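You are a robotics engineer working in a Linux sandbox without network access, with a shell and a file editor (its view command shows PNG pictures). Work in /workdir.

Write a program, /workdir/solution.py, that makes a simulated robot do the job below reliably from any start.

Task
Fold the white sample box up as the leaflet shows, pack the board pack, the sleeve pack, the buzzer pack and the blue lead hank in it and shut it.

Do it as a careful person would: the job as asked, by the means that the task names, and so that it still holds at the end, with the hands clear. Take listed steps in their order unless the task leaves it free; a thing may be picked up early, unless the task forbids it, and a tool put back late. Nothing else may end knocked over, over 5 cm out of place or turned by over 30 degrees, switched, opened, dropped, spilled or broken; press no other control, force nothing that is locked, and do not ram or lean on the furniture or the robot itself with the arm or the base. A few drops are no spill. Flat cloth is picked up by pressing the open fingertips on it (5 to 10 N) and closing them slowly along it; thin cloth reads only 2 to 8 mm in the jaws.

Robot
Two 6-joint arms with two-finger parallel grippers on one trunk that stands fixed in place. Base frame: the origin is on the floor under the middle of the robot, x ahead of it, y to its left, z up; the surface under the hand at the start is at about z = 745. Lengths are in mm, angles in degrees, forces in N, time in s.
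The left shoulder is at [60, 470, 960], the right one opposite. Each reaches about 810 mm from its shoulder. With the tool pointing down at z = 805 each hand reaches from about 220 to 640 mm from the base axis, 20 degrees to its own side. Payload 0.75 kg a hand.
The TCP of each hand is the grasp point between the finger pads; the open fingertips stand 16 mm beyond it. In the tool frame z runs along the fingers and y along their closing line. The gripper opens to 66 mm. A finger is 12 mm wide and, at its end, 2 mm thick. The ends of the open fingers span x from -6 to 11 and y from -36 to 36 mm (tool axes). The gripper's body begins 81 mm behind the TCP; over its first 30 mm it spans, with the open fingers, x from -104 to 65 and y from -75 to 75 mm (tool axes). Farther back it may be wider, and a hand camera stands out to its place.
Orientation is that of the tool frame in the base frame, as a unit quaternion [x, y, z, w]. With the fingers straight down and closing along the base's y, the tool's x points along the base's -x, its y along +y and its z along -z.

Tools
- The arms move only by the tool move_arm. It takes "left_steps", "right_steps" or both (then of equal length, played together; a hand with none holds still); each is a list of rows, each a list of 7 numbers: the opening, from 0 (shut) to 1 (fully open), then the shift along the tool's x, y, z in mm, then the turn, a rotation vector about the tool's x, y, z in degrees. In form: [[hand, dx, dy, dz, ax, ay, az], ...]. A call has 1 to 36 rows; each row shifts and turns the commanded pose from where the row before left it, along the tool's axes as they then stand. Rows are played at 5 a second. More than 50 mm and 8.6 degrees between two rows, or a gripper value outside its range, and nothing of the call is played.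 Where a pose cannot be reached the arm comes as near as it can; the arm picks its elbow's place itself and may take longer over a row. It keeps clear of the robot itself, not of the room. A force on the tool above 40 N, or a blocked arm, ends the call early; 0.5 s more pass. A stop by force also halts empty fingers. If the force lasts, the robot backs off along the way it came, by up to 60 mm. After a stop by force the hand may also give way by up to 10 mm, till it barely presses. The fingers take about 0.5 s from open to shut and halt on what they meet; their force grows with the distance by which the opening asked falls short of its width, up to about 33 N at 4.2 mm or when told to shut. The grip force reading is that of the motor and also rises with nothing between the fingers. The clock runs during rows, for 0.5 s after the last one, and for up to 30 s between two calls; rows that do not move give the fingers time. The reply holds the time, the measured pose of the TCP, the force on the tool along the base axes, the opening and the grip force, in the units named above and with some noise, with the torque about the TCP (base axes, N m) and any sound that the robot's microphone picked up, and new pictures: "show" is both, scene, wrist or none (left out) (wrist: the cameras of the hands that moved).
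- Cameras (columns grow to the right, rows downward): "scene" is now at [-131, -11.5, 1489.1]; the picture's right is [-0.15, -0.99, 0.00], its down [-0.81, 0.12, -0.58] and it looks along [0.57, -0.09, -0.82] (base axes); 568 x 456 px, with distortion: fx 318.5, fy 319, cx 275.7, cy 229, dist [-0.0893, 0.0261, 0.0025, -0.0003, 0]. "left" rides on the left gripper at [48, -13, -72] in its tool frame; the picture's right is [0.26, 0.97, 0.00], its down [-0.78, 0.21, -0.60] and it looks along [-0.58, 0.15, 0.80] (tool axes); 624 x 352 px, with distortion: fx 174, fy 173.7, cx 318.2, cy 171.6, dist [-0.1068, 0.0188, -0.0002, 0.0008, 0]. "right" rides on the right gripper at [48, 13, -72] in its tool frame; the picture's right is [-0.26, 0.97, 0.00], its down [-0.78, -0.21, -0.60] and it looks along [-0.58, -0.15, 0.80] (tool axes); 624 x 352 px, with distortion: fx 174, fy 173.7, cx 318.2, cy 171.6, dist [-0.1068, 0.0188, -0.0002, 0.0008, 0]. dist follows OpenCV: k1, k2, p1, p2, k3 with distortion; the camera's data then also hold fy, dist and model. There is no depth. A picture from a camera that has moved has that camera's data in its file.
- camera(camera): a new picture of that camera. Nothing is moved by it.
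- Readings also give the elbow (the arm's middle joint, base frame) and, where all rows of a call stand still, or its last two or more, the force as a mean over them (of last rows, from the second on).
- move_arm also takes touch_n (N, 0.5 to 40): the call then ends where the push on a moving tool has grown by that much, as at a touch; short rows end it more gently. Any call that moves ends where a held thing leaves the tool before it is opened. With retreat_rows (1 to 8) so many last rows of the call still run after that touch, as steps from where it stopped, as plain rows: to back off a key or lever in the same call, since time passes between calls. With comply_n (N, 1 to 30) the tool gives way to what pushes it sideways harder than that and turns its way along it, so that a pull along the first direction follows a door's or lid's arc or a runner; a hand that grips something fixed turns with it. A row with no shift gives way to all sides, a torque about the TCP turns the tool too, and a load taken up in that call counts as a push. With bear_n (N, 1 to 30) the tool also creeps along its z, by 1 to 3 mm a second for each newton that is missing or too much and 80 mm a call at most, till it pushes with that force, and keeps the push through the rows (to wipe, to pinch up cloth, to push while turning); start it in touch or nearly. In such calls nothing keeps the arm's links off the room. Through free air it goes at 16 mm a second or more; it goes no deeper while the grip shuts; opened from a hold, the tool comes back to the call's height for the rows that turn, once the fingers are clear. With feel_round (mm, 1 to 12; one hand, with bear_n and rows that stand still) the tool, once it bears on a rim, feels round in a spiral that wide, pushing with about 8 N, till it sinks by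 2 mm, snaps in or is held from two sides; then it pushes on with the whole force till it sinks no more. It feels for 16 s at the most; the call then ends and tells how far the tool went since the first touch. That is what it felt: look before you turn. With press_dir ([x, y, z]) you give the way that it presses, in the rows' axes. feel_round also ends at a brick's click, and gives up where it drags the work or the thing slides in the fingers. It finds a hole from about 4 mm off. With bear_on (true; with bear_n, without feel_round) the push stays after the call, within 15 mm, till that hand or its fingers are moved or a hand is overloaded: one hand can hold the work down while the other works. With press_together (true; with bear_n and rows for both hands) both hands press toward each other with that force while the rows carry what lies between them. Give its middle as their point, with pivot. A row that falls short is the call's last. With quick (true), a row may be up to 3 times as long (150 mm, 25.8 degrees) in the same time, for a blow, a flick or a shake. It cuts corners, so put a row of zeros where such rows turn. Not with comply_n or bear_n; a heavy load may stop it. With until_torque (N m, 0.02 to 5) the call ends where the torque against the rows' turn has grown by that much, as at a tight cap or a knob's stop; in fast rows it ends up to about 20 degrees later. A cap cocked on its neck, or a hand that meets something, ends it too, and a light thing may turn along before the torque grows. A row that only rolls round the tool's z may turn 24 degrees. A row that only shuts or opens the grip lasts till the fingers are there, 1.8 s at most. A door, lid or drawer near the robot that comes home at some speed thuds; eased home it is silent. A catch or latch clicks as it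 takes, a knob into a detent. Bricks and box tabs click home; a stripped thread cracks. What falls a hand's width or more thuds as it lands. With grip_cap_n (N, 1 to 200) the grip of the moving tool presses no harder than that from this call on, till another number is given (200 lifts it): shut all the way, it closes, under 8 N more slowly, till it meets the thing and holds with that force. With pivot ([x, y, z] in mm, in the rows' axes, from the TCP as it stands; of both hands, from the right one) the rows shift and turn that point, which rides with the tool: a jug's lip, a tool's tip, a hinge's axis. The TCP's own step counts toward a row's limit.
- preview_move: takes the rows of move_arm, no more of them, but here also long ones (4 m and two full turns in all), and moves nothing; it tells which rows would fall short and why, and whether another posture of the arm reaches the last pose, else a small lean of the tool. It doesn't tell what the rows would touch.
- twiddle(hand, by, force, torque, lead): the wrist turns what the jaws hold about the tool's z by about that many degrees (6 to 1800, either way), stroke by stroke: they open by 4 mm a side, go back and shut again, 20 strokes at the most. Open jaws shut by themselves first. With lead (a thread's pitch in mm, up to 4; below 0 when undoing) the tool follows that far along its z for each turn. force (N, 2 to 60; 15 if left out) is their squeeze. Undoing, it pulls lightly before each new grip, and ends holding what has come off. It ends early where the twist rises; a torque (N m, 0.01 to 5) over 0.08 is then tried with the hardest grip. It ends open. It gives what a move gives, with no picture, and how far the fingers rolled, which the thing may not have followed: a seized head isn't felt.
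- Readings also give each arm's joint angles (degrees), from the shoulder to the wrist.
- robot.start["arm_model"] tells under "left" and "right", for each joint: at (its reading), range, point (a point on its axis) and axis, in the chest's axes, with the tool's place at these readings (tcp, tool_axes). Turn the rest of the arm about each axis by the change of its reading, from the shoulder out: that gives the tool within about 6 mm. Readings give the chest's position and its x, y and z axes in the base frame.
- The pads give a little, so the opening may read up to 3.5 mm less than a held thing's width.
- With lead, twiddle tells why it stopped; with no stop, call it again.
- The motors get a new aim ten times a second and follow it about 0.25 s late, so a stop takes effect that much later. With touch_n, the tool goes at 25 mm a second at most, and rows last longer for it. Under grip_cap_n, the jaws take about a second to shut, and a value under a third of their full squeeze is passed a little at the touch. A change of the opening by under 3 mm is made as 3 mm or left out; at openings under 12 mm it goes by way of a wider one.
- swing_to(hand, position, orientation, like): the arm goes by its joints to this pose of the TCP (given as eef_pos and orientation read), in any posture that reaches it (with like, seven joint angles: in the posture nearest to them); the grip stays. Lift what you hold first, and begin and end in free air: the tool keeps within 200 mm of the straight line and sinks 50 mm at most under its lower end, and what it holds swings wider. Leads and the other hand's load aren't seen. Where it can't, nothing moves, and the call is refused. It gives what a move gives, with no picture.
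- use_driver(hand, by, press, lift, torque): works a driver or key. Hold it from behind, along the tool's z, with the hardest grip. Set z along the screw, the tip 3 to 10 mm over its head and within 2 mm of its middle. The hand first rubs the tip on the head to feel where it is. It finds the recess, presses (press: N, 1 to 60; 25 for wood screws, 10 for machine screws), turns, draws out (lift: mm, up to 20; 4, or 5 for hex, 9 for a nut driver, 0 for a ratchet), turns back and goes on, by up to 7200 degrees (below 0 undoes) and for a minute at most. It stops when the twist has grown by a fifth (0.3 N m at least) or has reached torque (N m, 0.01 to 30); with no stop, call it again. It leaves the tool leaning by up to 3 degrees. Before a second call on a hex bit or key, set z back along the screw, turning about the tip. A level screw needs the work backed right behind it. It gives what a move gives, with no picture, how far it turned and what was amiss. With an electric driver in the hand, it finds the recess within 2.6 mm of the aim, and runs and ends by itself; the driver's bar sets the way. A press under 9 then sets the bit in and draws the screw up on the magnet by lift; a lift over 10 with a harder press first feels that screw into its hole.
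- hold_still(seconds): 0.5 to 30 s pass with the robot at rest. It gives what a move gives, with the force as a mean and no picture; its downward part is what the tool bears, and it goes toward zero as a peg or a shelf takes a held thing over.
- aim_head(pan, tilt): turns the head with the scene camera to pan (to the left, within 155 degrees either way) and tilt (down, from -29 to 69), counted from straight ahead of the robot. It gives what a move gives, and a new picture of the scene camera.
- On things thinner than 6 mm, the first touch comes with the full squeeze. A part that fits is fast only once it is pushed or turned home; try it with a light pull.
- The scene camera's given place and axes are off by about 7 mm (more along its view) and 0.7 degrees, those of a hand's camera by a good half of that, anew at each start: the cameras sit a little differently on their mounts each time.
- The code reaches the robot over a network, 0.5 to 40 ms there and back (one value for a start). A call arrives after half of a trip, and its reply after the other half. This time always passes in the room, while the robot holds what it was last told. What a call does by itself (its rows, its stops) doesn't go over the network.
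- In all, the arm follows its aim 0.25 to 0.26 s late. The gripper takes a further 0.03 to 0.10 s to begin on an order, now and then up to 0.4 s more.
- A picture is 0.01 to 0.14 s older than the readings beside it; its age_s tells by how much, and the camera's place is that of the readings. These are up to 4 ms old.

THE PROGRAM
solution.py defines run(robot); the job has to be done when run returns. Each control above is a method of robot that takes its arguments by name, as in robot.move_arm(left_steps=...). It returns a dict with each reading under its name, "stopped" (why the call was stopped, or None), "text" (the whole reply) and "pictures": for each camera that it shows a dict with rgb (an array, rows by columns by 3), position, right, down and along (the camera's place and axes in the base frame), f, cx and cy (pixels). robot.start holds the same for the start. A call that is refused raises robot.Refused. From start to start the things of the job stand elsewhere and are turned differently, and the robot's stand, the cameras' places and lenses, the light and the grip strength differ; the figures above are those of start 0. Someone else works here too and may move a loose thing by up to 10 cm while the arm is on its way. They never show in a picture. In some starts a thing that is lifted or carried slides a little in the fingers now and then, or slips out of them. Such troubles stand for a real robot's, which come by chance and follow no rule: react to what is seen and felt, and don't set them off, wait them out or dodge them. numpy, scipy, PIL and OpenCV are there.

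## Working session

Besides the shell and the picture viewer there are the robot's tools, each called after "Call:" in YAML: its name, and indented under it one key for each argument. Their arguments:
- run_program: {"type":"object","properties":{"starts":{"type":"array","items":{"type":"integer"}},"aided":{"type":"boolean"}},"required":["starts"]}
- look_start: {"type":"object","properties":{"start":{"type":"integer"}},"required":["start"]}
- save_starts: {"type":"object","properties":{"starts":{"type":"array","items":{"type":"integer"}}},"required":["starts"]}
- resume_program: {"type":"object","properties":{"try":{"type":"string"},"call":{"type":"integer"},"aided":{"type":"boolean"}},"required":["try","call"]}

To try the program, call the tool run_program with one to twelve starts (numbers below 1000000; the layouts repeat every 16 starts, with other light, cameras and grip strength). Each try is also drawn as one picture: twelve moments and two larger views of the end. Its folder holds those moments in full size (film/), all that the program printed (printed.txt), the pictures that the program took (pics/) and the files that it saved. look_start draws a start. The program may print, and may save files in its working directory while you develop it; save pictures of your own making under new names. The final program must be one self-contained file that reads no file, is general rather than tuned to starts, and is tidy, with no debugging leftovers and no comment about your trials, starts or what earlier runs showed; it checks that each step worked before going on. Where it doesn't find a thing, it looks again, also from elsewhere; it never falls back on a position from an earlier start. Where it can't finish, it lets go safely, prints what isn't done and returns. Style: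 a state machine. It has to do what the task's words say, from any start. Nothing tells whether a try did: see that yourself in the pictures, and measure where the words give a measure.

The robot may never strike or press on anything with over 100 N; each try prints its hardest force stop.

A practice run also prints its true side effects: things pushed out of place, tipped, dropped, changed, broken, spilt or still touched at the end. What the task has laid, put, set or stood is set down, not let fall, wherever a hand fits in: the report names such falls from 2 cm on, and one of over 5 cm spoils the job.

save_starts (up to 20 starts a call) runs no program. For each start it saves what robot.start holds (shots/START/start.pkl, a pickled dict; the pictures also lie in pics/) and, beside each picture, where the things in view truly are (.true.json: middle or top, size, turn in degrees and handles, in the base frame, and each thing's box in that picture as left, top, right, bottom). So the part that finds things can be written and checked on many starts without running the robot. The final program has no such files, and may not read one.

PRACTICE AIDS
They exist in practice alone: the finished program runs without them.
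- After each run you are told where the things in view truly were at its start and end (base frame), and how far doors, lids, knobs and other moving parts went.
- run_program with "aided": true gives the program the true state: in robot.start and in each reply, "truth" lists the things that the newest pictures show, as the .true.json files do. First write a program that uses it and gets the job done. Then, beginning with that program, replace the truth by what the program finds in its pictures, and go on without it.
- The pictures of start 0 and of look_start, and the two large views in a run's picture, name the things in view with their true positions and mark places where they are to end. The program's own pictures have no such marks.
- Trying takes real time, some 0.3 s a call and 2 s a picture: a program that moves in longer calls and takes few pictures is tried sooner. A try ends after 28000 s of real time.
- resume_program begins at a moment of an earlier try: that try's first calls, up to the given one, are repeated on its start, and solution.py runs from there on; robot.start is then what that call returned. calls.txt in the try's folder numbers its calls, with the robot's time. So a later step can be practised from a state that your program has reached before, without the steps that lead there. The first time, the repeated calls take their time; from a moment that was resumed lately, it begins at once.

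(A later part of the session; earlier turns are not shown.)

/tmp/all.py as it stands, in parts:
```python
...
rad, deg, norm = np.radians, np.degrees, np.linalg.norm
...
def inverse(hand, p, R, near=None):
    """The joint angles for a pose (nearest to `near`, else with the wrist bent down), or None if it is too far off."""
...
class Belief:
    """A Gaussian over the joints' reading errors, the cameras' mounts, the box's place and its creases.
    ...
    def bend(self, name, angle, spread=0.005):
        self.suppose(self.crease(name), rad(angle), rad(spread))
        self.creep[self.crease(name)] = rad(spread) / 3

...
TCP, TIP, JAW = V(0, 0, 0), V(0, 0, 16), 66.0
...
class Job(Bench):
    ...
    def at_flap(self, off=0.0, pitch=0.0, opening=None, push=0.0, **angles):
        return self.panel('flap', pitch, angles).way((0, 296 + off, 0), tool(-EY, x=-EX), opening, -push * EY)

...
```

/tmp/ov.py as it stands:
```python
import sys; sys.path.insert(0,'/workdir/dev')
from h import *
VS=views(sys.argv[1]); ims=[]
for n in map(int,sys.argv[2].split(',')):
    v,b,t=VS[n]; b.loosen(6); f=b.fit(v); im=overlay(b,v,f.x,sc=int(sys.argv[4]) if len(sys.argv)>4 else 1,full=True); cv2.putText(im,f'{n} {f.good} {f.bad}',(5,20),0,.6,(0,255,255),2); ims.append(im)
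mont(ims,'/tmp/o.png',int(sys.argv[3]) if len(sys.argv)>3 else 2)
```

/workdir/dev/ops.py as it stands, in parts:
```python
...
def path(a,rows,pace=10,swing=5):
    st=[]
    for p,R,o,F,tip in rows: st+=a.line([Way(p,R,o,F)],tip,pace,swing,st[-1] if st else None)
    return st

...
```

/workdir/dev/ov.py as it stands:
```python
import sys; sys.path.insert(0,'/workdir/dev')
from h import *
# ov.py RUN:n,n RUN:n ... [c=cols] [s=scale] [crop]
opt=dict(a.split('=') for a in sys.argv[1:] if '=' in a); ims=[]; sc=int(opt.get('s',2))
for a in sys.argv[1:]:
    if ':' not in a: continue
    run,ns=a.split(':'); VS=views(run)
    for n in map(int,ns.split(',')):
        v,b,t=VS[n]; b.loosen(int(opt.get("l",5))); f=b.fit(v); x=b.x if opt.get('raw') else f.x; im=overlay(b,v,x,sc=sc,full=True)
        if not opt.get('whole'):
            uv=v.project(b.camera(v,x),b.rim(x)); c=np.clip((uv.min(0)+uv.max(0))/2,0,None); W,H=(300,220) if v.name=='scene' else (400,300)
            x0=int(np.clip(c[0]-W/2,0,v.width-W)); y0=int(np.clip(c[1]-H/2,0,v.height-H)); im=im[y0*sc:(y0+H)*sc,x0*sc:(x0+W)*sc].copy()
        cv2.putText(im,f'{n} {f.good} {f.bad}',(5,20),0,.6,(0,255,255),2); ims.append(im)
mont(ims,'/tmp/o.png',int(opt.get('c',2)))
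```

View /tmp/o.png

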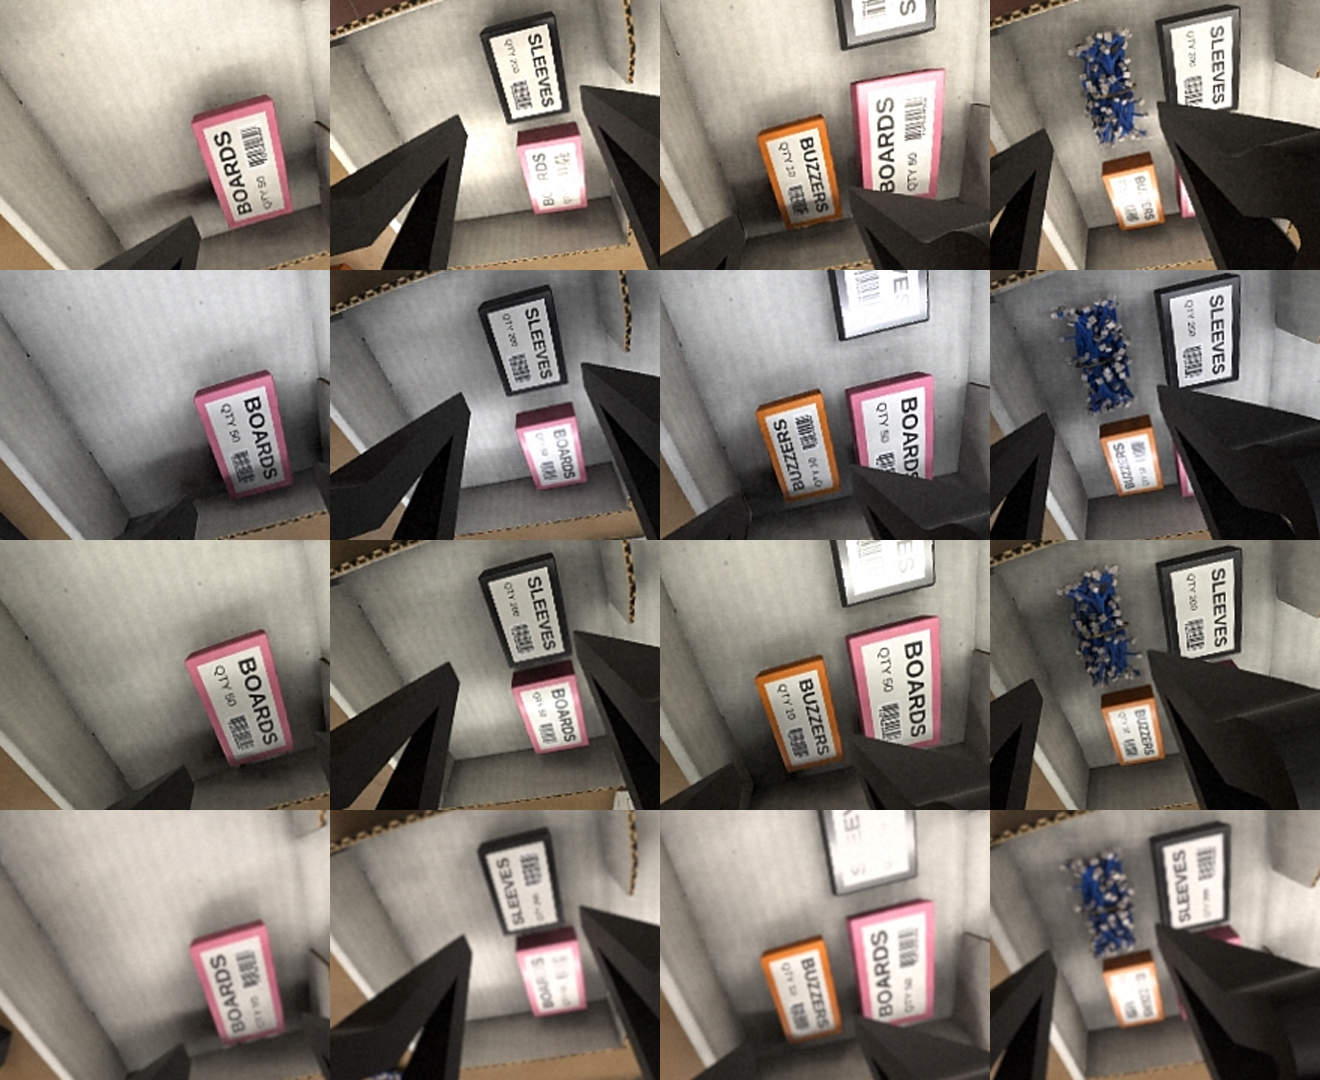

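```bash
cd /workdir && cat dev/dryrun.py; cat dev/ed.py; cat > /tmp/t.py <<'EOF'
import sys; sys.path.insert(0,'/workdir/dev')
from h import *
b=Belief()
class J(Job):
    def __init__(s): s.belief=b
j=J()
for place in ((389,30,-5),(389,30,5),(370,30,-5),(389,60,-5),(389,30,-15),(370,50,-15),(389,0,-5)):
  b.x[b.at['place']]=place[0],place[1],rad(place[2]); print(place)
  for drop in (12,25):
    for back,lid in ((40,27),):
        b.bend('back',back); b.bend('lid',lid); near=None; out=[]
        for k in (0,.5,.8,1):
            w=j.at_flap(2,back=back-drop*k,flap=110*k); q=inverse('left',w.point-w.axes@TIP,w.axes,near); near=q
            out.append(None if q is None else deg(q).round())
        print('  ',drop,*out, (w.point-w.axes[:,2]*216).round())
EOF
python3 /tmp/t.py; grep -n "flap:\|TROUBLE" runs/054_start{1,5,6,0}/log.txt | cut -c1-250
```

```text
# dry runs with a perfect world: python3 dev/dryrun.py LAYOUTS [stop]
import os; os.environ['OMP_NUM_THREADS']='1'
import h
from h import *
from scipy.spatial import cKDTree
def _box(x,y,z,d=9):
    g=[np.linspace(a,b,max(2,int((b-a)/d)+1)) for a,b in (x,y,z)]; P=np.stack(np.meshgrid(*g,indexing='ij'),-1)
    m=np.ones(P.shape[:3],bool); m[1:-1,1:-1,1:-1]=False; return P[m]
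import functools
@functools.lru_cache(None)
def hand_points(hand,opening):
    o=opening/2; F=[]
    for z in np.arange(16,-82,-6.):
        k=min(1,(16-z)/66); x0,x1=-6-42*k,6+(8 if z<-35 else 0); t=2+24*k
        for s in (1,-1): F+=[(x,s*(o+y),z) for x in np.linspace(x0,x1,5) for y in (0,t)]
    cy=-13*SIDE[hand]
    return dict(finger=np.array(F),rail=_box((-35,15),(-78,78),(-107,-81)),cam=_box((38,65),(cy-14,cy+14),(-96,-70)),mount=_box((-104,-35),(-25,25),(-135,-81)),body=_box((-35,15),(-25,25),(-215,-107)))
@functools.lru_cache(None)
def panel_grid(k):
    o=PANELS[k][3]; g=np.stack(np.meshgrid(np.arange(o[:,0].min(),o[:,0].max(),6),np.arange(o[:,1].min(),o[:,1].max(),6)),-1).reshape(-1,2)
    g=np.r_[g[[cv2.pointPolygonTest(o.astype('f4'),tuple(p),False)>=0 for p in g.tolist()]],RIM[RIM_PANEL==list(PANELS).index(k)][:,:2]]
    return np.c_[g,0*g[:,0]]
def clearances(rig,plans):
    n=max(map(len,plans.values())); CP={k:panel_grid(k)@R.T+t for k,R,t in zip(PANELS,*rig.belief.frames())}
    for p,sp in rig.spots.items(): CP[p.name[:6]]=_box((-p.length/2,p.length/2),(-p.width/2,p.width/2),(0,p.height))@rz(sp.yaw).T+sp.point
    names=np.concatenate([[k]*len(p) for k,p in CP.items()]); T=cKDTree(np.vstack(list(CP.values()))); worst={}
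    def note(k,d): worst[k]=min(worst.get(k,1e9),d)
    for i in sorted(set(range(0,n,3))|{n-1}):
        cl={}
        for h,a in rig.arms.items():
            st=plans[a][((i+1)*len(plans[a])-1)//n] if a in plans else a.goal; p,R=a.pose(st.q,TCP)
            cl[h]={k:P@R.T+p for k,P in hand_points(h,round(st.opening)).items()}
            _,_,O,_=chain(h,st.q); fore=O[3]+np.linspace(0,1,12)[:,None]*(O[2]-O[3]); cl[h]['fore']=np.vstack([fore+30*d for d in np.r_[np.eye(3),-np.eye(3)]])
            if a in plans:
                m=np.minimum(st.q-LOW,HIGH-st.q); note(f'{h[0]} q{m.argmin()} limit',deg(m.min())*8); note(f'{h[0]} elbow',(deg(st.q[2])-12)*1.5); note(f'{h[0]} wrist sing',abs(deg(st.q[4]))*2)
                for k,P in cl[h].items():
                    if k!='finger':
                        d,j=T.query(P,distance_upper_bound=30)
                        if d.min()<30: note(f'{h[0]} {k}-{names[j[d.argmin()]]}',d.min())
                        note(f'{h[0]} {k}-table',P[:,2].min()-TABLE)
                    Q=P[(P[:,1]>-10)&(P[:,2]<TABLE+310)]
                    if len(Q): note(f'{h[0]} {k}-leaflet',(rig.leaf+.3*(Q[:,2]-TABLE)-Q[:,0]).min())
                    note(f'{h[0]} {k}-platform',np.maximum(P[:,0]-170,P[:,2]-833).min())
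        if norm(cl['left']['rail'][0]-cl['right']['rail'][0])<420:
            Tr=cKDTree(np.vstack(list(cl['right'].values()))); nr=np.concatenate([[k]*len(p) for k,p in cl['right'].items()])
            for k,P in cl['left'].items():
                d,j=Tr.query(P,distance_upper_bound=30)
                if d.min()<30: note(f'l {k}-r {nr[j[d.argmin()]]}',d.min())
    return {k:round(float(v)) for k,v in worst.items() if v<12}
TB=[(194,-448,554),(234,-324,618),(282,-316,670),(334,-368,715),(242,-368,610),(194,-432,574),(294,-324,670),(290,-480,666),(230,-424,626),(242,-432,626),(274,-336,650),(210,-408,590),(238,-376,605),(338,-320,722),(214,-392,554),(238,-440,600)]
class FakeRobot:
    Refused=KeyError
    def __init__(s,l): s.start=pickle.load(open(f'/workdir/shots/{l}/start.pkl','rb'))
    def __getattr__(s,k): return lambda **a:{}
class Any(float):
    """an opening that passes every check"""
    def __lt__(s,o): return True
    def __gt__(s,o): return True
class Dry(Job):
    def __init__(s,l):
        super().__init__(FakeRobot(l)); s.T={}; s.l=l; s.leaf=TB[l][2]; s.rows=0; s.strokes=0
        for c in ('left','right','scene'): s.T.update({t['name']:t for t in json.load(open(f'/workdir/shots/{l}/pics/000_{c}.true.json'))['things']})
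        s.true={p:Spot(V(*s.T[p.name]['centre'][:2],TABLE),rad(s.T[p.name]['yaw']),1) for p in s.loose}
        h.find_table=lambda *a:TB[l]; h.find_pack=lambda b,v,p,*a,**k:s.true[p]
        s.belief.fit=lambda v,g=None:Fit(s.belief.x,s.belief.cov,100,0); s.first=True
    def take(s,r): pass
    def look(s,n):
        if VERB=='2' and n!='scene': print('   ',n,deg(s.arms[n].q).round())
        return True
    def wait(s,t): s.rows+=5*t
    def sight(s,camera,moved=0,guesses=({},),turns=0,aim=None):
        if s.first: t=s.T['white sample box']; s.belief.x[:3]=*t['centre'][:2],rad(t['yaw']); s.first=False
        g=dict(guesses[0])
        for k in guesses[-1]:
            if k.endswith('side') and len(guesses)==6: g[k]=(0,15,32)[s.strokes%3]; s.strokes+=1
        s.belief.x[:]=s.belief.bent(g); return True
    def play(s,plans,**k):
        c=clearances(s,plans) if CHECK else {}; s.rows+=max(map(len,plans.values()))+2.5; w=site()
        if c: print('  ',w,c)
        for a,st in plans.items():
            a.goal=st[-1]; a.q=a.goal.q; a.opening=min(66,2*abs(a.goal.tip[1])) or a.goal.opening or 2
        if 'grip_cap_n' in k and w.startswith('pick'): s.right.opening=s.cur.width
        if w.startswith(('hover','set_down')): s.right.opening=s.cur.width
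        if w.startswith('roll') and not a.goal.opening: s.right.opening=8.3
        s.heard+='click'
    def grip(s,arm,low,high,what,rows=5,**o): super().grip(arm,-1,99,what,rows,**o); arm.opening=(low+high)/2
    def raise_side(s,k): p=super().raise_side(k); VERB and print('   side',k,p.lean,p.most); return p
    def fold_ear(s,a,e): VERB and print('   ear',a,e); super().fold_ear(a,e)
    def pick(s,p): s.cur=p; return super().pick(p)
    def drag(s,p): super().drag(p); s.true[p]=s.spots[p]
    def set_down(s,point,yaw,h): p=s.load[0]; super().set_down(point,yaw,h); s.true[p]=Spot(point,yaw,1)
CHECK=not os.environ.get('NOCHECK'); VERB=os.environ.get('VERB')
if __name__=='__main__':
    for l in (range(16) if sys.argv[1]=='all' else map(int,sys.argv[1].split(','))):
        j=Dry(l); state='survey'; print('layout',l); stop=sys.argv[2] if len(sys.argv)>2 else 'finished'; frm=sys.argv[3] if len(sys.argv)>3 else 'survey'; C=CHECK; CHECK=False
        try:
            while state!=stop:
                if state==frm: CHECK=C
                state=getattr(j,state)()
        except Trouble as e: print('   TROUBLE',state,e,[t.lineno for t in traceback.extract_tb(sys.exc_info()[2]) if t.filename.endswith('all.py')])
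        CHECK=C; VERB and print('   time',j.rows/5)
def sub(p,*pairs):
    s=open(p).read()
    for a,b in pairs:
        assert s.count(a)==1,(s.count(a),a)
        s=s.replace(a,b)
    open(p,'w').write(s)
def between(p,a,b,new):
    s=open(p).read(); i=s.index(a); j=s.index(b,i) if b else len(s); open(p,'w').write(s[:i]+new+s[j:])
A,B,C,D,E,Z=('/workdir/src/'+n for n in ('a_base.py','b_model.py','c_motion.py','d_bench.py','e_job.py','z_run.py'))
(389, 30, -5)
   12 [ 26.  11. 101.  24.  62.  11.] [ 46.  29.  76. -19.  93.  43.] [ 53.  46.  62. -37. 114.  46.] [ 54.  58.  55. -50. 125.  43.] [387.  11. 953.]
   25 [ 26.  11. 101.  24.  62.  11.] [ 42.  24.  85. -16.  83.  41.] [ 49.  38.  76. -31.  99.  48.] [ 51.  48.  70. -41. 109.  50.] [392.  60. 969.]
(389, 30, 5)
   12 [ 30.   3. 111.  23.  55.  23.] [ 47.  27.  80. -16.  94.  54.] [ 53.  46.  63. -30. 119.  55.] [ 54.  59.  54. -42. 132.  50.] [391.  11. 953.]
   25 [ 30.   3. 111.  23.  55.  23.] [ 44.  21.  90. -13.  84.  52.] [ 49.  36.  79. -25. 103.  57.] [ 51.  48.  72. -32. 114.  58.] [386.  60. 969.]
(370, 30, -5)
   12 [ 27.   8. 105.  25.  60.  11.] [ 48.  26.  81. -19.  91.  45.] [ 54.  44.  67. -36. 113.  48.] [ 56.  55.  60. -48. 125.  46.] [368.  11. 953.]
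   25 [ 27.   8. 105.  25.  60.  11.] [ 44.  21.  89. -15.  82.  43.] [ 50.  35.  80. -30.  98.  50.] [ 53.  46.  75. -39. 108.  53.] [373.  60. 969.]
(389, 60, -5)
   12 [ 22.   8. 104.  25.  63.   6.] [ 44.  25.  83. -20.  89.  42.] [ 51.  41.  72. -38. 109.  47.] [ 53.  53.  66. -49. 120.  46.] [387.  41. 953.]
   25 [ 22.   8. 104.  25.  63.   6.] [ 39.  20.  91. -16.  81.  39.] [ 46.  34.  84. -32.  95.  48.] [ 49.  44.  79. -41. 105.  51.] [392.  90. 969.]
(389, 30, -15)
   12 [24. 19. 89. 24. 70.  1.] [ 45.  31.  72. -22.  90.  33.] [ 52.  46.  62. -43. 107.  38.] [ 55.  57.  56. -57. 118.  37.] [384.  12. 953.]
   25 [24. 19. 89. 24. 70.  1.] [ 41.  27.  79. -18.  82.  29.] [ 48.  39.  73. -37.  95.  39.] [ 51.  49.  69. -48. 103.  42.] [397.  59. 969.]
(370, 50, -15)
   12 [23. 14. 96. 25. 68. -1.] [ 45.  26.  81. -22.  87.  34.] [ 53.  41.  73. -42. 104.  42.] [ 55.  52.  68. -54. 115.  43.] [365.  32. 953.]
   25 [23. 14. 96. 25. 68. -1.] [ 40.  22.  88. -18.  79.  30.] [ 48.  34.  83. -36.  91.  41.] [ 51.  44.  79. -47. 100.  46.] [378.  79. 969.]
(389, 0, -5)
   12 [30. 13. 98. 24. 61. 15.] [ 48.  33.  69. -19.  96.  44.] [ 54.  52.  50. -38. 119.  43.] [ 56.  66.  39. -54. 131.  36.] [387. -19. 953.]
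   25 [30. 13. 98. 24. 61. 15.] [ 45.  28.  79. -15.  86.  42.] [ 51.  42.  68. -31. 103.  48.] [ 53.  53.  61. -40. 114.  48.] [392.  30. 969.]
runs/054_start1/log.txt:243:== flap: call 251 t=644
runs/054_start1/log.txt:245:[253] flap:1524 SEE scene (177, 3) [389.2  30.5  -4.8] err [ 0.1  0.5 -0.2] fw=90/90 bw=38/0 lid=28/31 flap=-2/-1 rs=89/90 rbe=88/88 rfe=87/90 rw=87/87 ls=89/90 lbe=87/86 lfe=87/90 lw=88/88
runs/054_start1/log.txt:246:[254] flap:1528 l [ -0.8 210.2 231.6] lag [ 0.8 -0.1 -0.7] o 65.9 F 6 ls=90 rs=90 fw=90 lid=30 flap=-1 lw?=88 rw?=87
runs/054_start1/log.txt:247:[255] flap:1529 l [  0.3 188.4 186.2] lag [-0.3 -0.1 -0.3] o 65.9 F 6 ls=90 rs=90 fw=90 lid=30 flap=-1 lw=88 rw=87
runs/054_start1/log.txt:248:[256] flap:1531 l [ -0.6 188.2 183.2] lag [0.6 0.  2.8] o 1.9 F 4 ls=90 rs=90 fw=90 lid=29 flap=-1 lw=88 rw=87
runs/054_start1/log.txt:249:[257] flap:1532 l [ -0.2 192.3 150.8] lag [0. 0. 0.] o 1.9 F 22 ls=90 rs=90 fw=90 lid=32 flap=105 lw=88 rw=87
runs/054_start1/log.txt:250:TROUBLE in flap call 257: a move ended early: row 16 (row 16: the arm would meet the other arm; short by 2.0 mm and 3.0 degrees) [1532, 790, 784]
runs/054_start1/log.txt:260:== flap: call 267 t=668
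runs/054_start1/log.txt:266:[273] flap:1524 SEE scene (173, 4) [388.2  31.6  -4.7] err [-1.2 -0.4 -0. ] fw=90/90 bw=35/34 lid=25/25 flap=53/50 rs=89/90 rbe=88/87 rfe=87/90 rw=87/87 ls=88/90 lbe=87/86 lfe=87/90 lw=87/88
runs/054_start5/log.txt:71:TROUBLE in sides call 70: a move ended early: stopped in row 15 (left hand): the force on the tool passed its limit at 40 N (the readings are from after the stop); the commanded pose is now the measured one [1220, 1207, 111
runs/054_start5/log.txt:218:== flap: call 225 t=593
runs/054_start5/log.txt:220:[227] flap:1524 SEE scene (161, 4) [388.4  29.1  -4.6] err [ 2.1 -2.1 -0.2] fw=90/90 bw=39/-0 lid=27/29 flap=-2/-4 rs=88/89 rbe=88/88 rfe=87/90 rw=87/87 ls=89/90 lbe=86/86 lfe=87/90 lw=88/89
runs/054_start5/log.txt:221:[228] flap:1528 l [  0.1 209.9 232.2] lag [-0.1  0.3 -0.7] o 66.0 F 7 ls=90 rs=89 fw=90 lid=28 flap=-4 lw?=89 rw?=87
runs/054_start5/log.txt:222:[229] flap:1529 l [ -0.4 187.4 187. ] lag [ 0.4  0.6 -0.3] o 66.0 F 7 ls=90 rs=89 fw=90 lid=28 flap=-4 lw?=89 rw=87
runs/054_start5/log.txt:223:[230] flap:1531 l [ -0.9 186.2 185.4] lag [0.9 1.7 1.3] o 2.0 F 5 ls=90 rs=89 fw=90 lid=28 flap=-3 lw=89 rw?=87
runs/054_start5/log.txt:224:TROUBLE in flap call 230: the left arm does not reach [404. 221. 895.] [1532, 790, 711]
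runs/054_start5/log.txt:235:== flap: call 241 t=619
runs/054_start6/log.txt:232:== flap: call 240 t=632
runs/054_start6/log.txt:234:[242] flap:1524 SEE scene (183, 2) [389.2  31.8  -4.4] err [ 0.1 -2.2 -0.5] fw=90/90 bw=42/0 lid=25/27 flap=-3/-3 rs=90/90 rbe=88/88 rfe=87/90 rw=87/87 ls=89/90 lbe=87/86 lfe=87/90 lw=87/88
runs/054_start6/log.txt:235:[243] flap:1528 l [ -0.1 203.4 235.7] lag [ 0.1 -0.6  0.3] o 65.9 F 6 ls=90 rs=90 fw=90 lid=27 flap=-3 lw?=88 rw?=87
runs/054_start6/log.txt:236:[244] flap:1529 l [  0.4 181.3 190.9] lag [-0.4 -0.1  0. ] o 65.9 F 6 ls=90 rs=90 fw=90 lid=27 flap=-3 lw=88 rw=87
runs/054_start6/log.txt:237:[245] flap:1531 l [ -0.7 180.5 189. ] lag [0.7 0.7 1.9] o 2.0 F 4 ls=90 rs=90 fw=90 lid=27 flap=-3 lw=88 rw=87
runs/054_start6/log.txt:238:TROUBLE in flap call 245: the left arm does not reach [403. 217. 904.] [1532, 790, 711]
runs/054_start6/log.txt:249:== flap: call 256 t=658
runs/054_start6/log.txt:255:[262] flap:1524 SEE scene (190, 16) [390.5  30.6  -4.6] err [-0.3 -3.4 -0.7] fw=90/90 bw=40/41 lid=27/26 flap=-5/-3 rs=90/90 rbe=88/88 rfe=87/90 rw=88/87 ls=88/90 lbe=87/86 lfe=87/90 lw=87/88
runs/054_start6/log.txt:256:[263] flap:1528 l [ -1.  205.2 234.2] lag [ 1.   0.5 -0.3] o 65.5 F 6 ls=90 rs=90 fw=90 bw?=41 lid=26 flap=-3 lw?=88 rw?=87
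runs/054_start6/log.txt:257:[264] flap:1529 l [  0.7 182.  188.5] lag [-0.7  1.1  0.7] o 65.5 F 6 ls=90 rs=90 fw=90 bw?=41 lid=26 flap=-3 lw=88 rw=87
runs/054_start6/log.txt:258:[265] flap:1531 l [ -0.1 181.1 187.5] lag [0.1 2.  1.8] o 2.0 F 4 ls=90 rs=90 fw=90 bw?=41 lid=27 flap=-4 lw=88 rw=87
runs/054_start6/log.txt:259:TROUBLE in flap call 265: the left arm does not reach [406. 217. 902.] [1532, 790, 711]
runs/054_start6/log.txt:270:== flap: call 276 t=690
runs/054_start0/log.txt:105:TROUBLE in sides call 104: a move ended early: stopped in row 9 (left hand): the force on the tool passed its limit at 40 N (the readings are from after the stop); the commanded pose is now the measured one [1220, 1205, 11
runs/054_start0/log.txt:252:== flap: call 259 t=646
runs/054_start0/log.txt:254:[261] flap:1524 SEE scene (158, 2) [389.1  30.8  -4.8] err [3.9 0.3 0. ] fw=90/90 bw=38/-0 lid=26/26 flap=-5/-5 rs=89/90 rbe=88/88 rfe=87/90 rw=87/87 ls=89/90 lbe=86/86 lfe=87/90 lw=89/89
runs/054_start0/log.txt:255:[262] flap:1528 l [  0.4 220.6 226.4] lag [-0.4  0.3 -1.1] o 65.7 F 7 ls=90 rs=90 fw=90 lid=26 flap=-5 lw?=89 rw?=87
runs/054_start0/log.txt:256:[263] flap:1529 l [  0.8 193.6 183.6] lag [-0.8  1.5 -1.1] o 65.7 F 6 ls=90 rs=90 fw=90 lid=26 flap=-5 lw=89 rw=87
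runs/054_start0/log.txt:257:[264] flap:1531 l [  0.2 192.8 182.3] lag [-0.2  2.4  0.2] o 1.9 F 5 ls=90 rs=90 fw=90 lid=26 flap=-5 lw=89 rw=87
runs/054_start0/log.txt:258:[265] flap:1532 l [  0.4 196.9 147.4] lag [-0.4  1.  -1.3] o 1.9 F 24 ls=90 rs=90 fw=90 lid=31 flap=108 lw=89 rw=87
runs/054_start0/log.txt:259:[266] flap:1534 l [  1.8 174.6 181.6] lag [-1.8  0.9  1.2] o 1.9 F 22 ls=90 rs=90 fw=90 lid=30 flap=54 lw=89 rw=87
runs/054_start0/log.txt:261:[268] flap:1537 SEE scene (157, 2) [388.8  31.1  -4.9] err [4.2 1.2 0.4] fw=90/90 bw=36/-0 lid=26/27 flap=53/54 rs=89/90 rbe=89/88 rfe=87/90 rw=87/87 ls=89/90 lbe=86/86 lfe=87/90 lw=89/89
```

```bash
cd /workdir && sed -n '92,106p' runs/054_start0/log.txt | cut -c1-190; echo; sed -n '62,72p' runs/054_start5/log.txt | cut -c1-190; echo; grep -n -B14 -A22 "TROUBLE in roll" runs/054_start3/log.txt | cut -c1-190; sed -n '1115,1118p;1126,1129p' /tmp/all.py
```

```text
[92] stroke:1117 l [-65.9   9.1  -0.7] lag [-9.7  0.9  5.3] o 41.0 F 29 ls=7 rs=75
[93] stroke:1120 l [-79.5   9.8  17.3] lag [-1.   0.2  0. ] o 65.7 F 15 ls=7 rs=75
[94] raise_side:1199 l [-75.1   9.3  57.8] lag [-1.4  0.7  0.2] o 65.7 F 15 ls=7 rs=75
[95] raise_side:1200 SEE left (86, 1) [389.4 205.   -0.1] err [3.  0.2 0.2] rs=74/75 ls=6/7
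[96] stroke:1109 l [-74.5  10.3  15.7] lag [-1.2 -0.3 -0.7] o 65.7 F 7 ls=7 rs=75
[97] stroke:1110 l [-77.8  13.4   3.8] lag [ 3.  -3.4 -0.8] o 59.3 F 19 ls=7 rs=74
[98] stroke:1117 l [-67.7   8.8   3.7] lag [-7.7  1.2  0.9] o 52.1 F 40 ls=66 rs=74
[99] stroke:1120 l [-81.7   9.2  17.8] lag [ 1.2  0.8 -0.5] o 65.7 F 15 ls=29 rs=74
[100] raise_side:1199 l [-78.2  10.6  57.2] lag [ 1.7 -0.6  0.8] o 65.7 F 14 ls=29 rs=74
[101] raise_side:1200 SEE left (98, 1) [385.8 206.9  -0.9] err [3.2 0.1 0.1] rs=74/74 ls=28/29
[102] fold_over:1126 l [-77.1  11.7  16. ] lag [ 0.6 -1.7 -1. ] o 65.7 F 6 ls=29 rs=74
[103] fold_over:1127 l [-78.4  11.7   3.8] lag [ 1.9 -1.7 -0.8] o 66.1 F 14 ls=29 rs=74
[104] fold_over:1128 l [-94.6  10.    5.3] lag [0. 0. 0.] o 15.2 F 4 ls=69 rs=74 fw=1
TROUBLE in sides call 104: a move ended early: stopped in row 9 (left hand): the force on the tool passed its limit at 40 N (the readings are from after the stop); the commanded pose is now 
[105] step:1660 peek [385.8 206.9  -0.9] err [ 5.   0.9 -0.2] rs=74/74 ls=28/69

[62] fold_over:1135 l [84.8  8.9 10.7] lag [-0.3  1.1 -4.7] o 2.0 F 10 rs=89
[63] carry:909 l [175.9  80.4   7.9] lag [ 1.8  3.3 -1. ] o 2.0 F 19 rs=90
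[64] sides:1226 l [62.4  9.7 75.6] lag [0.1 0.3 2.4] o 51.6 F 10 rs=75
[65] sides:1229 SEE left (105, 1) [389.5 199.5   0.3] err [ 3.7 -4.5 -0.3] rs=74/75
[66] raise_side:1199 l [-75.9   7.8  59.7] lag [-0.6  2.2 -1.7] o 65.6 F 8 rs=75
[67] raise_side:1200 SEE left (105, 3) [390.  202.8   0.2] err [ 4.2 -1.2 -0.5] rs=73/75 ls=1/0
[68] stroke:1109 l [-75.2   9.1  16.1] lag [-0.8  0.9 -1.1] o 65.6 F 8 rs=75
[69] stroke:1110 l [-76.2  10.2   4.7] lag [ 1.2 -0.2 -1.7] o 62.0 F 20 rs=75
[70] stroke:1117 l [-64.5   7.    4.9] lag [0. 0. 0.] o 55.2 F 14 ls=56 rs=75
TROUBLE in sides call 70: a move ended early: stopped in row 15 (left hand): the force on the tool passed its limit at 40 N (the readings are from after the stop); the commanded pose is now 
[71] step:1660 peek [389.9 203.    0.2] err [-6.7 -1.8 -1.5] rs=73/75 ls=1/56

153-[160] hold_side:1243 l [-88.4  27.3  26. ] lag [ 0.4  0.7 -0. ] o 1.9 F 11 ls=90 rs?=90
154-[161] hold_side:1244 l [-88.3  27.5  26.1] lag [ 1.8  0.5 -0.1] o 1.9 F 12 ls=90 rs?=90
155-[162] carry:909 l [-73.3 -37.   26. ] lag [-1.4 -1.7 -0. ] o 1.9 F 14 ls=91 rs=90
156-[163] front:1382 r [ -10.3 -214.4   61.3] lag [ 0.3 -0.6 -1.3] o 0.0 F 5 ls=91 rs=90
157-[164] front:1382 SEE right (140, 3) [406.  130.2  -0.3] err [2.4 4.4 0.1] rs=89/90 ls=89/91 lfe=87/85
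158-[165] front:1384 r [  -9.4 -202.8   13.8] lag [-0.6  0.8  0.2] o 0.0 F 15 ls=91 rs=90
159-[166] front:1385 l [-87.9  26.7  54.1] lag [0.3 0.7 1.9] o 2.1 F 15 ls=87 rs?=90
160-[167] front:1386 r [  -9.6 -181.4    8.9] lag [-0.4 -0.6  1.1] o 0.0 F 16 ls=88 rs?=90
161-[168] front:1387 r [  -6.3 -149.7   27.8] lag [ 1.3 -0.3  2.2] o 0.0 F 17 ls=92 rs=90
162-[168] front:1387 l [-82.6  19.8  44.3] lag [ -5.    7.6 -18.3] o 1.9 F 39 ls=92 rs=90
163-[169] front:1389 r [  11.6 -214.9   93. ] lag [-1.6 -0.1  2. ] o 0.0 F 17 ls=92 rs=90
164-[170] front:1391 SEE right (75, 14) [414.9 128.5  -0.6] err [ 6.1 12.3  0.2] fw=78/0 top=79/-0 in=101/0 rs=89/90 rbe=88/88 ls=89/92 lfe=87/85
165-== roll: call 171 t=443
166-[172] carry:909 l [-89.   14.1  44.8] lag [0. 0. 0.] o 1.9 F 13 ls=92 rs=90
167:TROUBLE in roll call 172: a move ended early: stopped in row 2 (left hand): the force on the tool passed its limit at 40 N (the readings are from after the stop); the commanded pose is n
168-[173] step:1660 peek [414.9 128.5  -0.6] err [ 4.3 18.1  0.4] fw=78/0 top=79/-0 in=101/0 rs=89/90 rbe=88/88 ls=89/92 lfe=87/85
169-[174] step:1660 peek [414.9 128.5  -0.6] err [ 4.3 17.7  0.4] fw=78/0 top=79/-0 in=101/0 rs=89/90 rbe=88/88 ls=89/92 lfe=87/85
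170-[175] step:1660 peek [414.9 128.5  -0.6] err [ 4.3 17.7  0.4] fw=78/0 top=79/-0 in=101/0 rs=89/90 rbe=88/88 ls=89/92 lfe=87/85
171-[176] let_go:1649 r [   3.6 -214.    92.8] lag [-1.1  0.7  2.1] o 19.9 F 3 ls=92 rs=90
172-[177] let_go:1649 r [   4.  -244.6  120.1] lag [-1.1 -0.9 13.2] o 19.9 F 18 ls=92 rs=90
173-[178] let_go:1649 l [-88.6  15.4  44.8] lag [-0.4 -1.3 -0. ] o 21.9 F 2 ls=91 rs=90
174-[179] let_go:1649 l [-91.1  44.2  91.9] lag [ 0.6 -5.8 -3.4] o 21.9 F 14 ls=91 rs?=90
175-[180] park:797 r [-115.5 -558.1  208. ] lag [-3.3 -1.8  7. ] o 65.9 F 13 ls=91 rs=90
176-[181] park:797 l [-133.5  305.7  218.1] lag [ 5.2 -5.6 -3.1] o 65.7 F 10 ls=91 rs=90
177-[182] step:1663 SEE scene (304, 10) [411.7 115.9  -0.5] err [1.  3.7 0.5] fw=-0/0 top=-0/-0 in=0/0 rs=89/90 ls=89/91 lfe=88/85
178-== roll: call 183 t=460
179-== front: call 184 t=462
180-[185] hold_side:1241 l [-85.1  52.6  75.1] lag [-2.9 -0.6 -1.1] o 43.7 F 6 ls=91 rs=90
181-[186] hold_side:1241 SEE left (128, 2) [412.8 118.4  -0.4] err [2.2 6.2 0.6] fw=0/0 top=-0/-0 in=0/0 rs=90/90 ls=90/91 lfe=87/85
182-[187] hold_side:1242 l [-87.5  28.3  25.3] lag [-0.5 -0.3  0.7] o 43.7 F 12 ls=91 rs=90
183-[188] hold_side:1243 l [-85.9  26.9  25.2] lag [-2.1  1.1  0.8] o 1.9 F 12 ls=90 rs=89
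184-[189] hold_side:1244 l [-86.   27.4  25.4] lag [-0.5  0.6  0.6] o 1.9 F 13 ls=90 rs=89
185-[190] carry:909 l [-92.9  38.1  26.6] lag [-1.7  0.9 -0.6] o 1.9 F 15 ls=90 rs=89
186-[191] front:1382 r [ -14.2 -218.4   52. ] lag [4.2 3.4 8. ] o 0.0 F 10 ls=90 rs?=89
187-[192] front:1382 SEE right (168, 1) [406.7 128.5  -0.7] err [3.1 4.5 0.4] fw=0/0 top=0/-0 in=1/0 rs=89/89 ls=90/90
188-[193] front:1384 r [ -10.3 -203.5    7.8] lag [0.3 1.5 6.2] o 0.0 F 14 ls=90 rs?=89
189-[194] front:1385 l [-88.   28.1  55.3] lag [-0.5  0.2  0.7] o 1.9 F 15 ls=86 rs?=89 bw=1
        across = np.minimum(self.LENGTH, inset * np.sin(rad(rolls)) + rise)
        gaps = inset * np.cos(rad(rolls)) + np.sqrt(self.LENGTH ** 2 - across ** 2)
        move(arm, *[way(inset + min(3, k / 4), 0, roll, gap, asked, down, inward)
                    for k, (roll, gap) in enumerate(zip(rolls, gaps))], pace=8, swing=6.5)
        move(arm, way(10, 12, -2, JAW), Way(), free=True)
        move(arm, way(10, 0, -2, JAW), way(10, 0, -2, JAW, JAW, 7), pace=4)
        move(arm, *[way(2 + 8 * gap / JAW, 0, 0, gap, gap - 3, 7) for gap in np.linspace(60, 3, 10)], *dwell(3),
             pace=8, grip_cap_n=25)
```

```bash
cd /workdir && cat > dev/forces.py <<'EOF'
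import sys,re,glob,collections
D=collections.defaultdict(list)
for r in sys.argv[1:]:
  for f in sorted(glob.glob(f'/workdir/runs/{r}*/log.txt')):
    for l in open(f):
        m=re.match(r'\[(\d+)\] (\S+) ([lr]) \[.*?\] lag \[(.*?)\] o (\S+) F (\d+)',l)
        if m: D[m[2]+' '+m[3]].append((int(m[6]),max(abs(float(x)) for x in m[4].split())))
for k,v in D.items():
    F=sorted(x[0] for x in v); L=sorted(x[1] for x in v)
    if F[-1]>=24 or L[-1]>7: print(f'{k:24} n={len(v):3} F med {F[len(F)//2]} top',F[-4:],' lag med',L[len(L)//2],'top',L[-3:])
EOF
python3 dev/forces.py 054
```

```text
calibrate_arm:895 l      n= 40 F med 15 top [20, 20, 21, 24]  lag med 1.4 top [3.2, 3.9, 5.1]
calibrate_arm:895 r      n= 40 F med 20 top [30, 30, 31, 32]  lag med 1.9 top [5.4, 6.7, 7.2]
pick:977 r               n= 50 F med 18 top [33, 33, 34, 34]  lag med 1.5 top [3.8, 3.9, 4.4]
pick:990 r               n= 45 F med 7 top [9, 10, 14, 32]  lag med 1.3 top [3.7, 4.1, 5.7]
pick:994 r               n= 45 F med 7 top [17, 18, 21, 28]  lag med 2.1 top [4.5, 4.8, 5.9]
hover:1015 r             n= 44 F med 20 top [31, 31, 33, 34]  lag med 2.0 top [3.2, 3.9, 4.0]
set_down:1022 r          n= 43 F med 6 top [13, 17, 20, 29]  lag med 1.9 top [4.2, 4.2, 4.6]
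set_down:1023 r          n= 43 F med 11 top [23, 23, 25, 33]  lag med 1.4 top [2.9, 4.3, 6.3]
drag:963 r               n=  4 F med 13 top [6, 7, 13, 30]  lag med 2.7 top [2.2, 2.7, 2.7]
stroke:1110 l            n= 32 F med 22 top [27, 27, 28, 30]  lag med 2.2 top [3.6, 3.7, 4.2]
stroke:1117 l            n= 32 F med 24 top [37, 38, 38, 40]  lag med 8.2 top [12.1, 12.3, 13.9]
fold_over:1133 l         n= 16 F med 18 top [23, 24, 25, 26]  lag med 2.3 top [3.5, 4.3, 4.4]
fold_over:1135 l         n= 16 F med 15 top [15, 16, 17, 18]  lag med 1.7 top [5.8, 6.0, 7.4]
let_go:1649 r            n= 22 F med 8 top [11, 13, 17, 18]  lag med 1.5 top [3.2, 13.2, 16.9]
push_over:1310 l         n= 16 F med 30 top [32, 32, 35, 36]  lag med 5.1 top [5.5, 5.9, 6.1]
fold_ear:1343 l          n= 32 F med 16 top [28, 28, 29, 30]  lag med 1.2 top [2.9, 3.3, 3.4]
release:1272 r           n= 14 F med 15 top [16, 16, 17, 18]  lag med 1.6 top [3.3, 3.8, 7.2]
front:1382 r             n=  9 F med 6 top [6, 6, 6, 10]  lag med 1.3 top [1.9, 3.2, 8.0]
front:1387 r             n=  9 F med 18 top [18, 19, 19, 21]  lag med 3.9 top [4.0, 5.2, 7.4]
front:1387 l             n=  9 F med 18 top [18, 19, 19, 39]  lag med 2.3 top [3.0, 3.4, 18.3]
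roll:1420 r              n=  8 F med 8 top [8, 9, 16, 19]  lag med 9.2 top [9.3, 9.5, 10.0]
roll:1421 r              n=  8 F med 26 top [26, 26, 26, 27]  lag med 3.8 top [4.2, 4.4, 5.6]
slide_home:1428 r        n=  8 F med 24 top [24, 24, 24, 28]  lag med 4.1 top [4.1, 4.2, 5.3]
slide_home:1431 r        n= 22 F med 19 top [23, 23, 25, 26]  lag med 3.8 top [4.5, 4.6, 5.0]
slide_home:1432 r        n= 22 F med 18 top [22, 24, 27, 28]  lag med 3.9 top [6.6, 7.2, 7.6]
release:1272 l           n= 37 F med 15 top [23, 23, 23, 25]  lag med 1.6 top [2.9, 3.3, 3.9]
hold_front:1254 r        n= 10 F med 21 top [22, 22, 23, 25]  lag med 1.8 top [2.3, 2.9, 23.4]
carry:909 r              n= 40 F med 19 top [23, 23, 23, 24]  lag med 1.7 top [3.8, 4.1, 4.7]
back:1471 l              n=  8 F med 23 top [23, 24, 24, 25]  lag med 2.5 top [3.1, 3.3, 3.4]
back:1474 l              n=  8 F med 27 top [27, 28, 29, 31]  lag med 2.4 top [2.8, 3.6, 3.7]
back:1475 l              n=  8 F med 24 top [24, 24, 24, 25]  lag med 2.6 top [2.6, 2.7, 4.0]
fold_wing:1503 l         n= 16 F med 15 top [17, 17, 17, 18]  lag med 3.9 top [6.1, 7.1, 8.4]
flap:1532 l              n=  6 F med 24 top [23, 24, 24, 24]  lag med 1.3 top [1.3, 1.4, 1.9]
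seek:939 r               n=  6 F med 17 top [17, 17, 19, 28]  lag med 1.2 top [1.2, 1.7, 1.7]
```

```bash
cd /workdir && python3 dev/ov.py 054_start3:164,170,173,174,175,182 whole=1 s=1 raw=1 c=2; sed -n 165,175p runs/054_start3/calls.txt | cut -c1-400
```

```text
165 428.7 s move_arm
166 430.0 s move_arm
167 431.1 s move_arm
168 433.7 s move_arm
169 440.8 s move_arm
170 440.8 s camera
171 442.8 s hold_still
172 443.6 s move_arm
173 443.6 s camera
174 443.7 s camera
175 443.7 s camera
```

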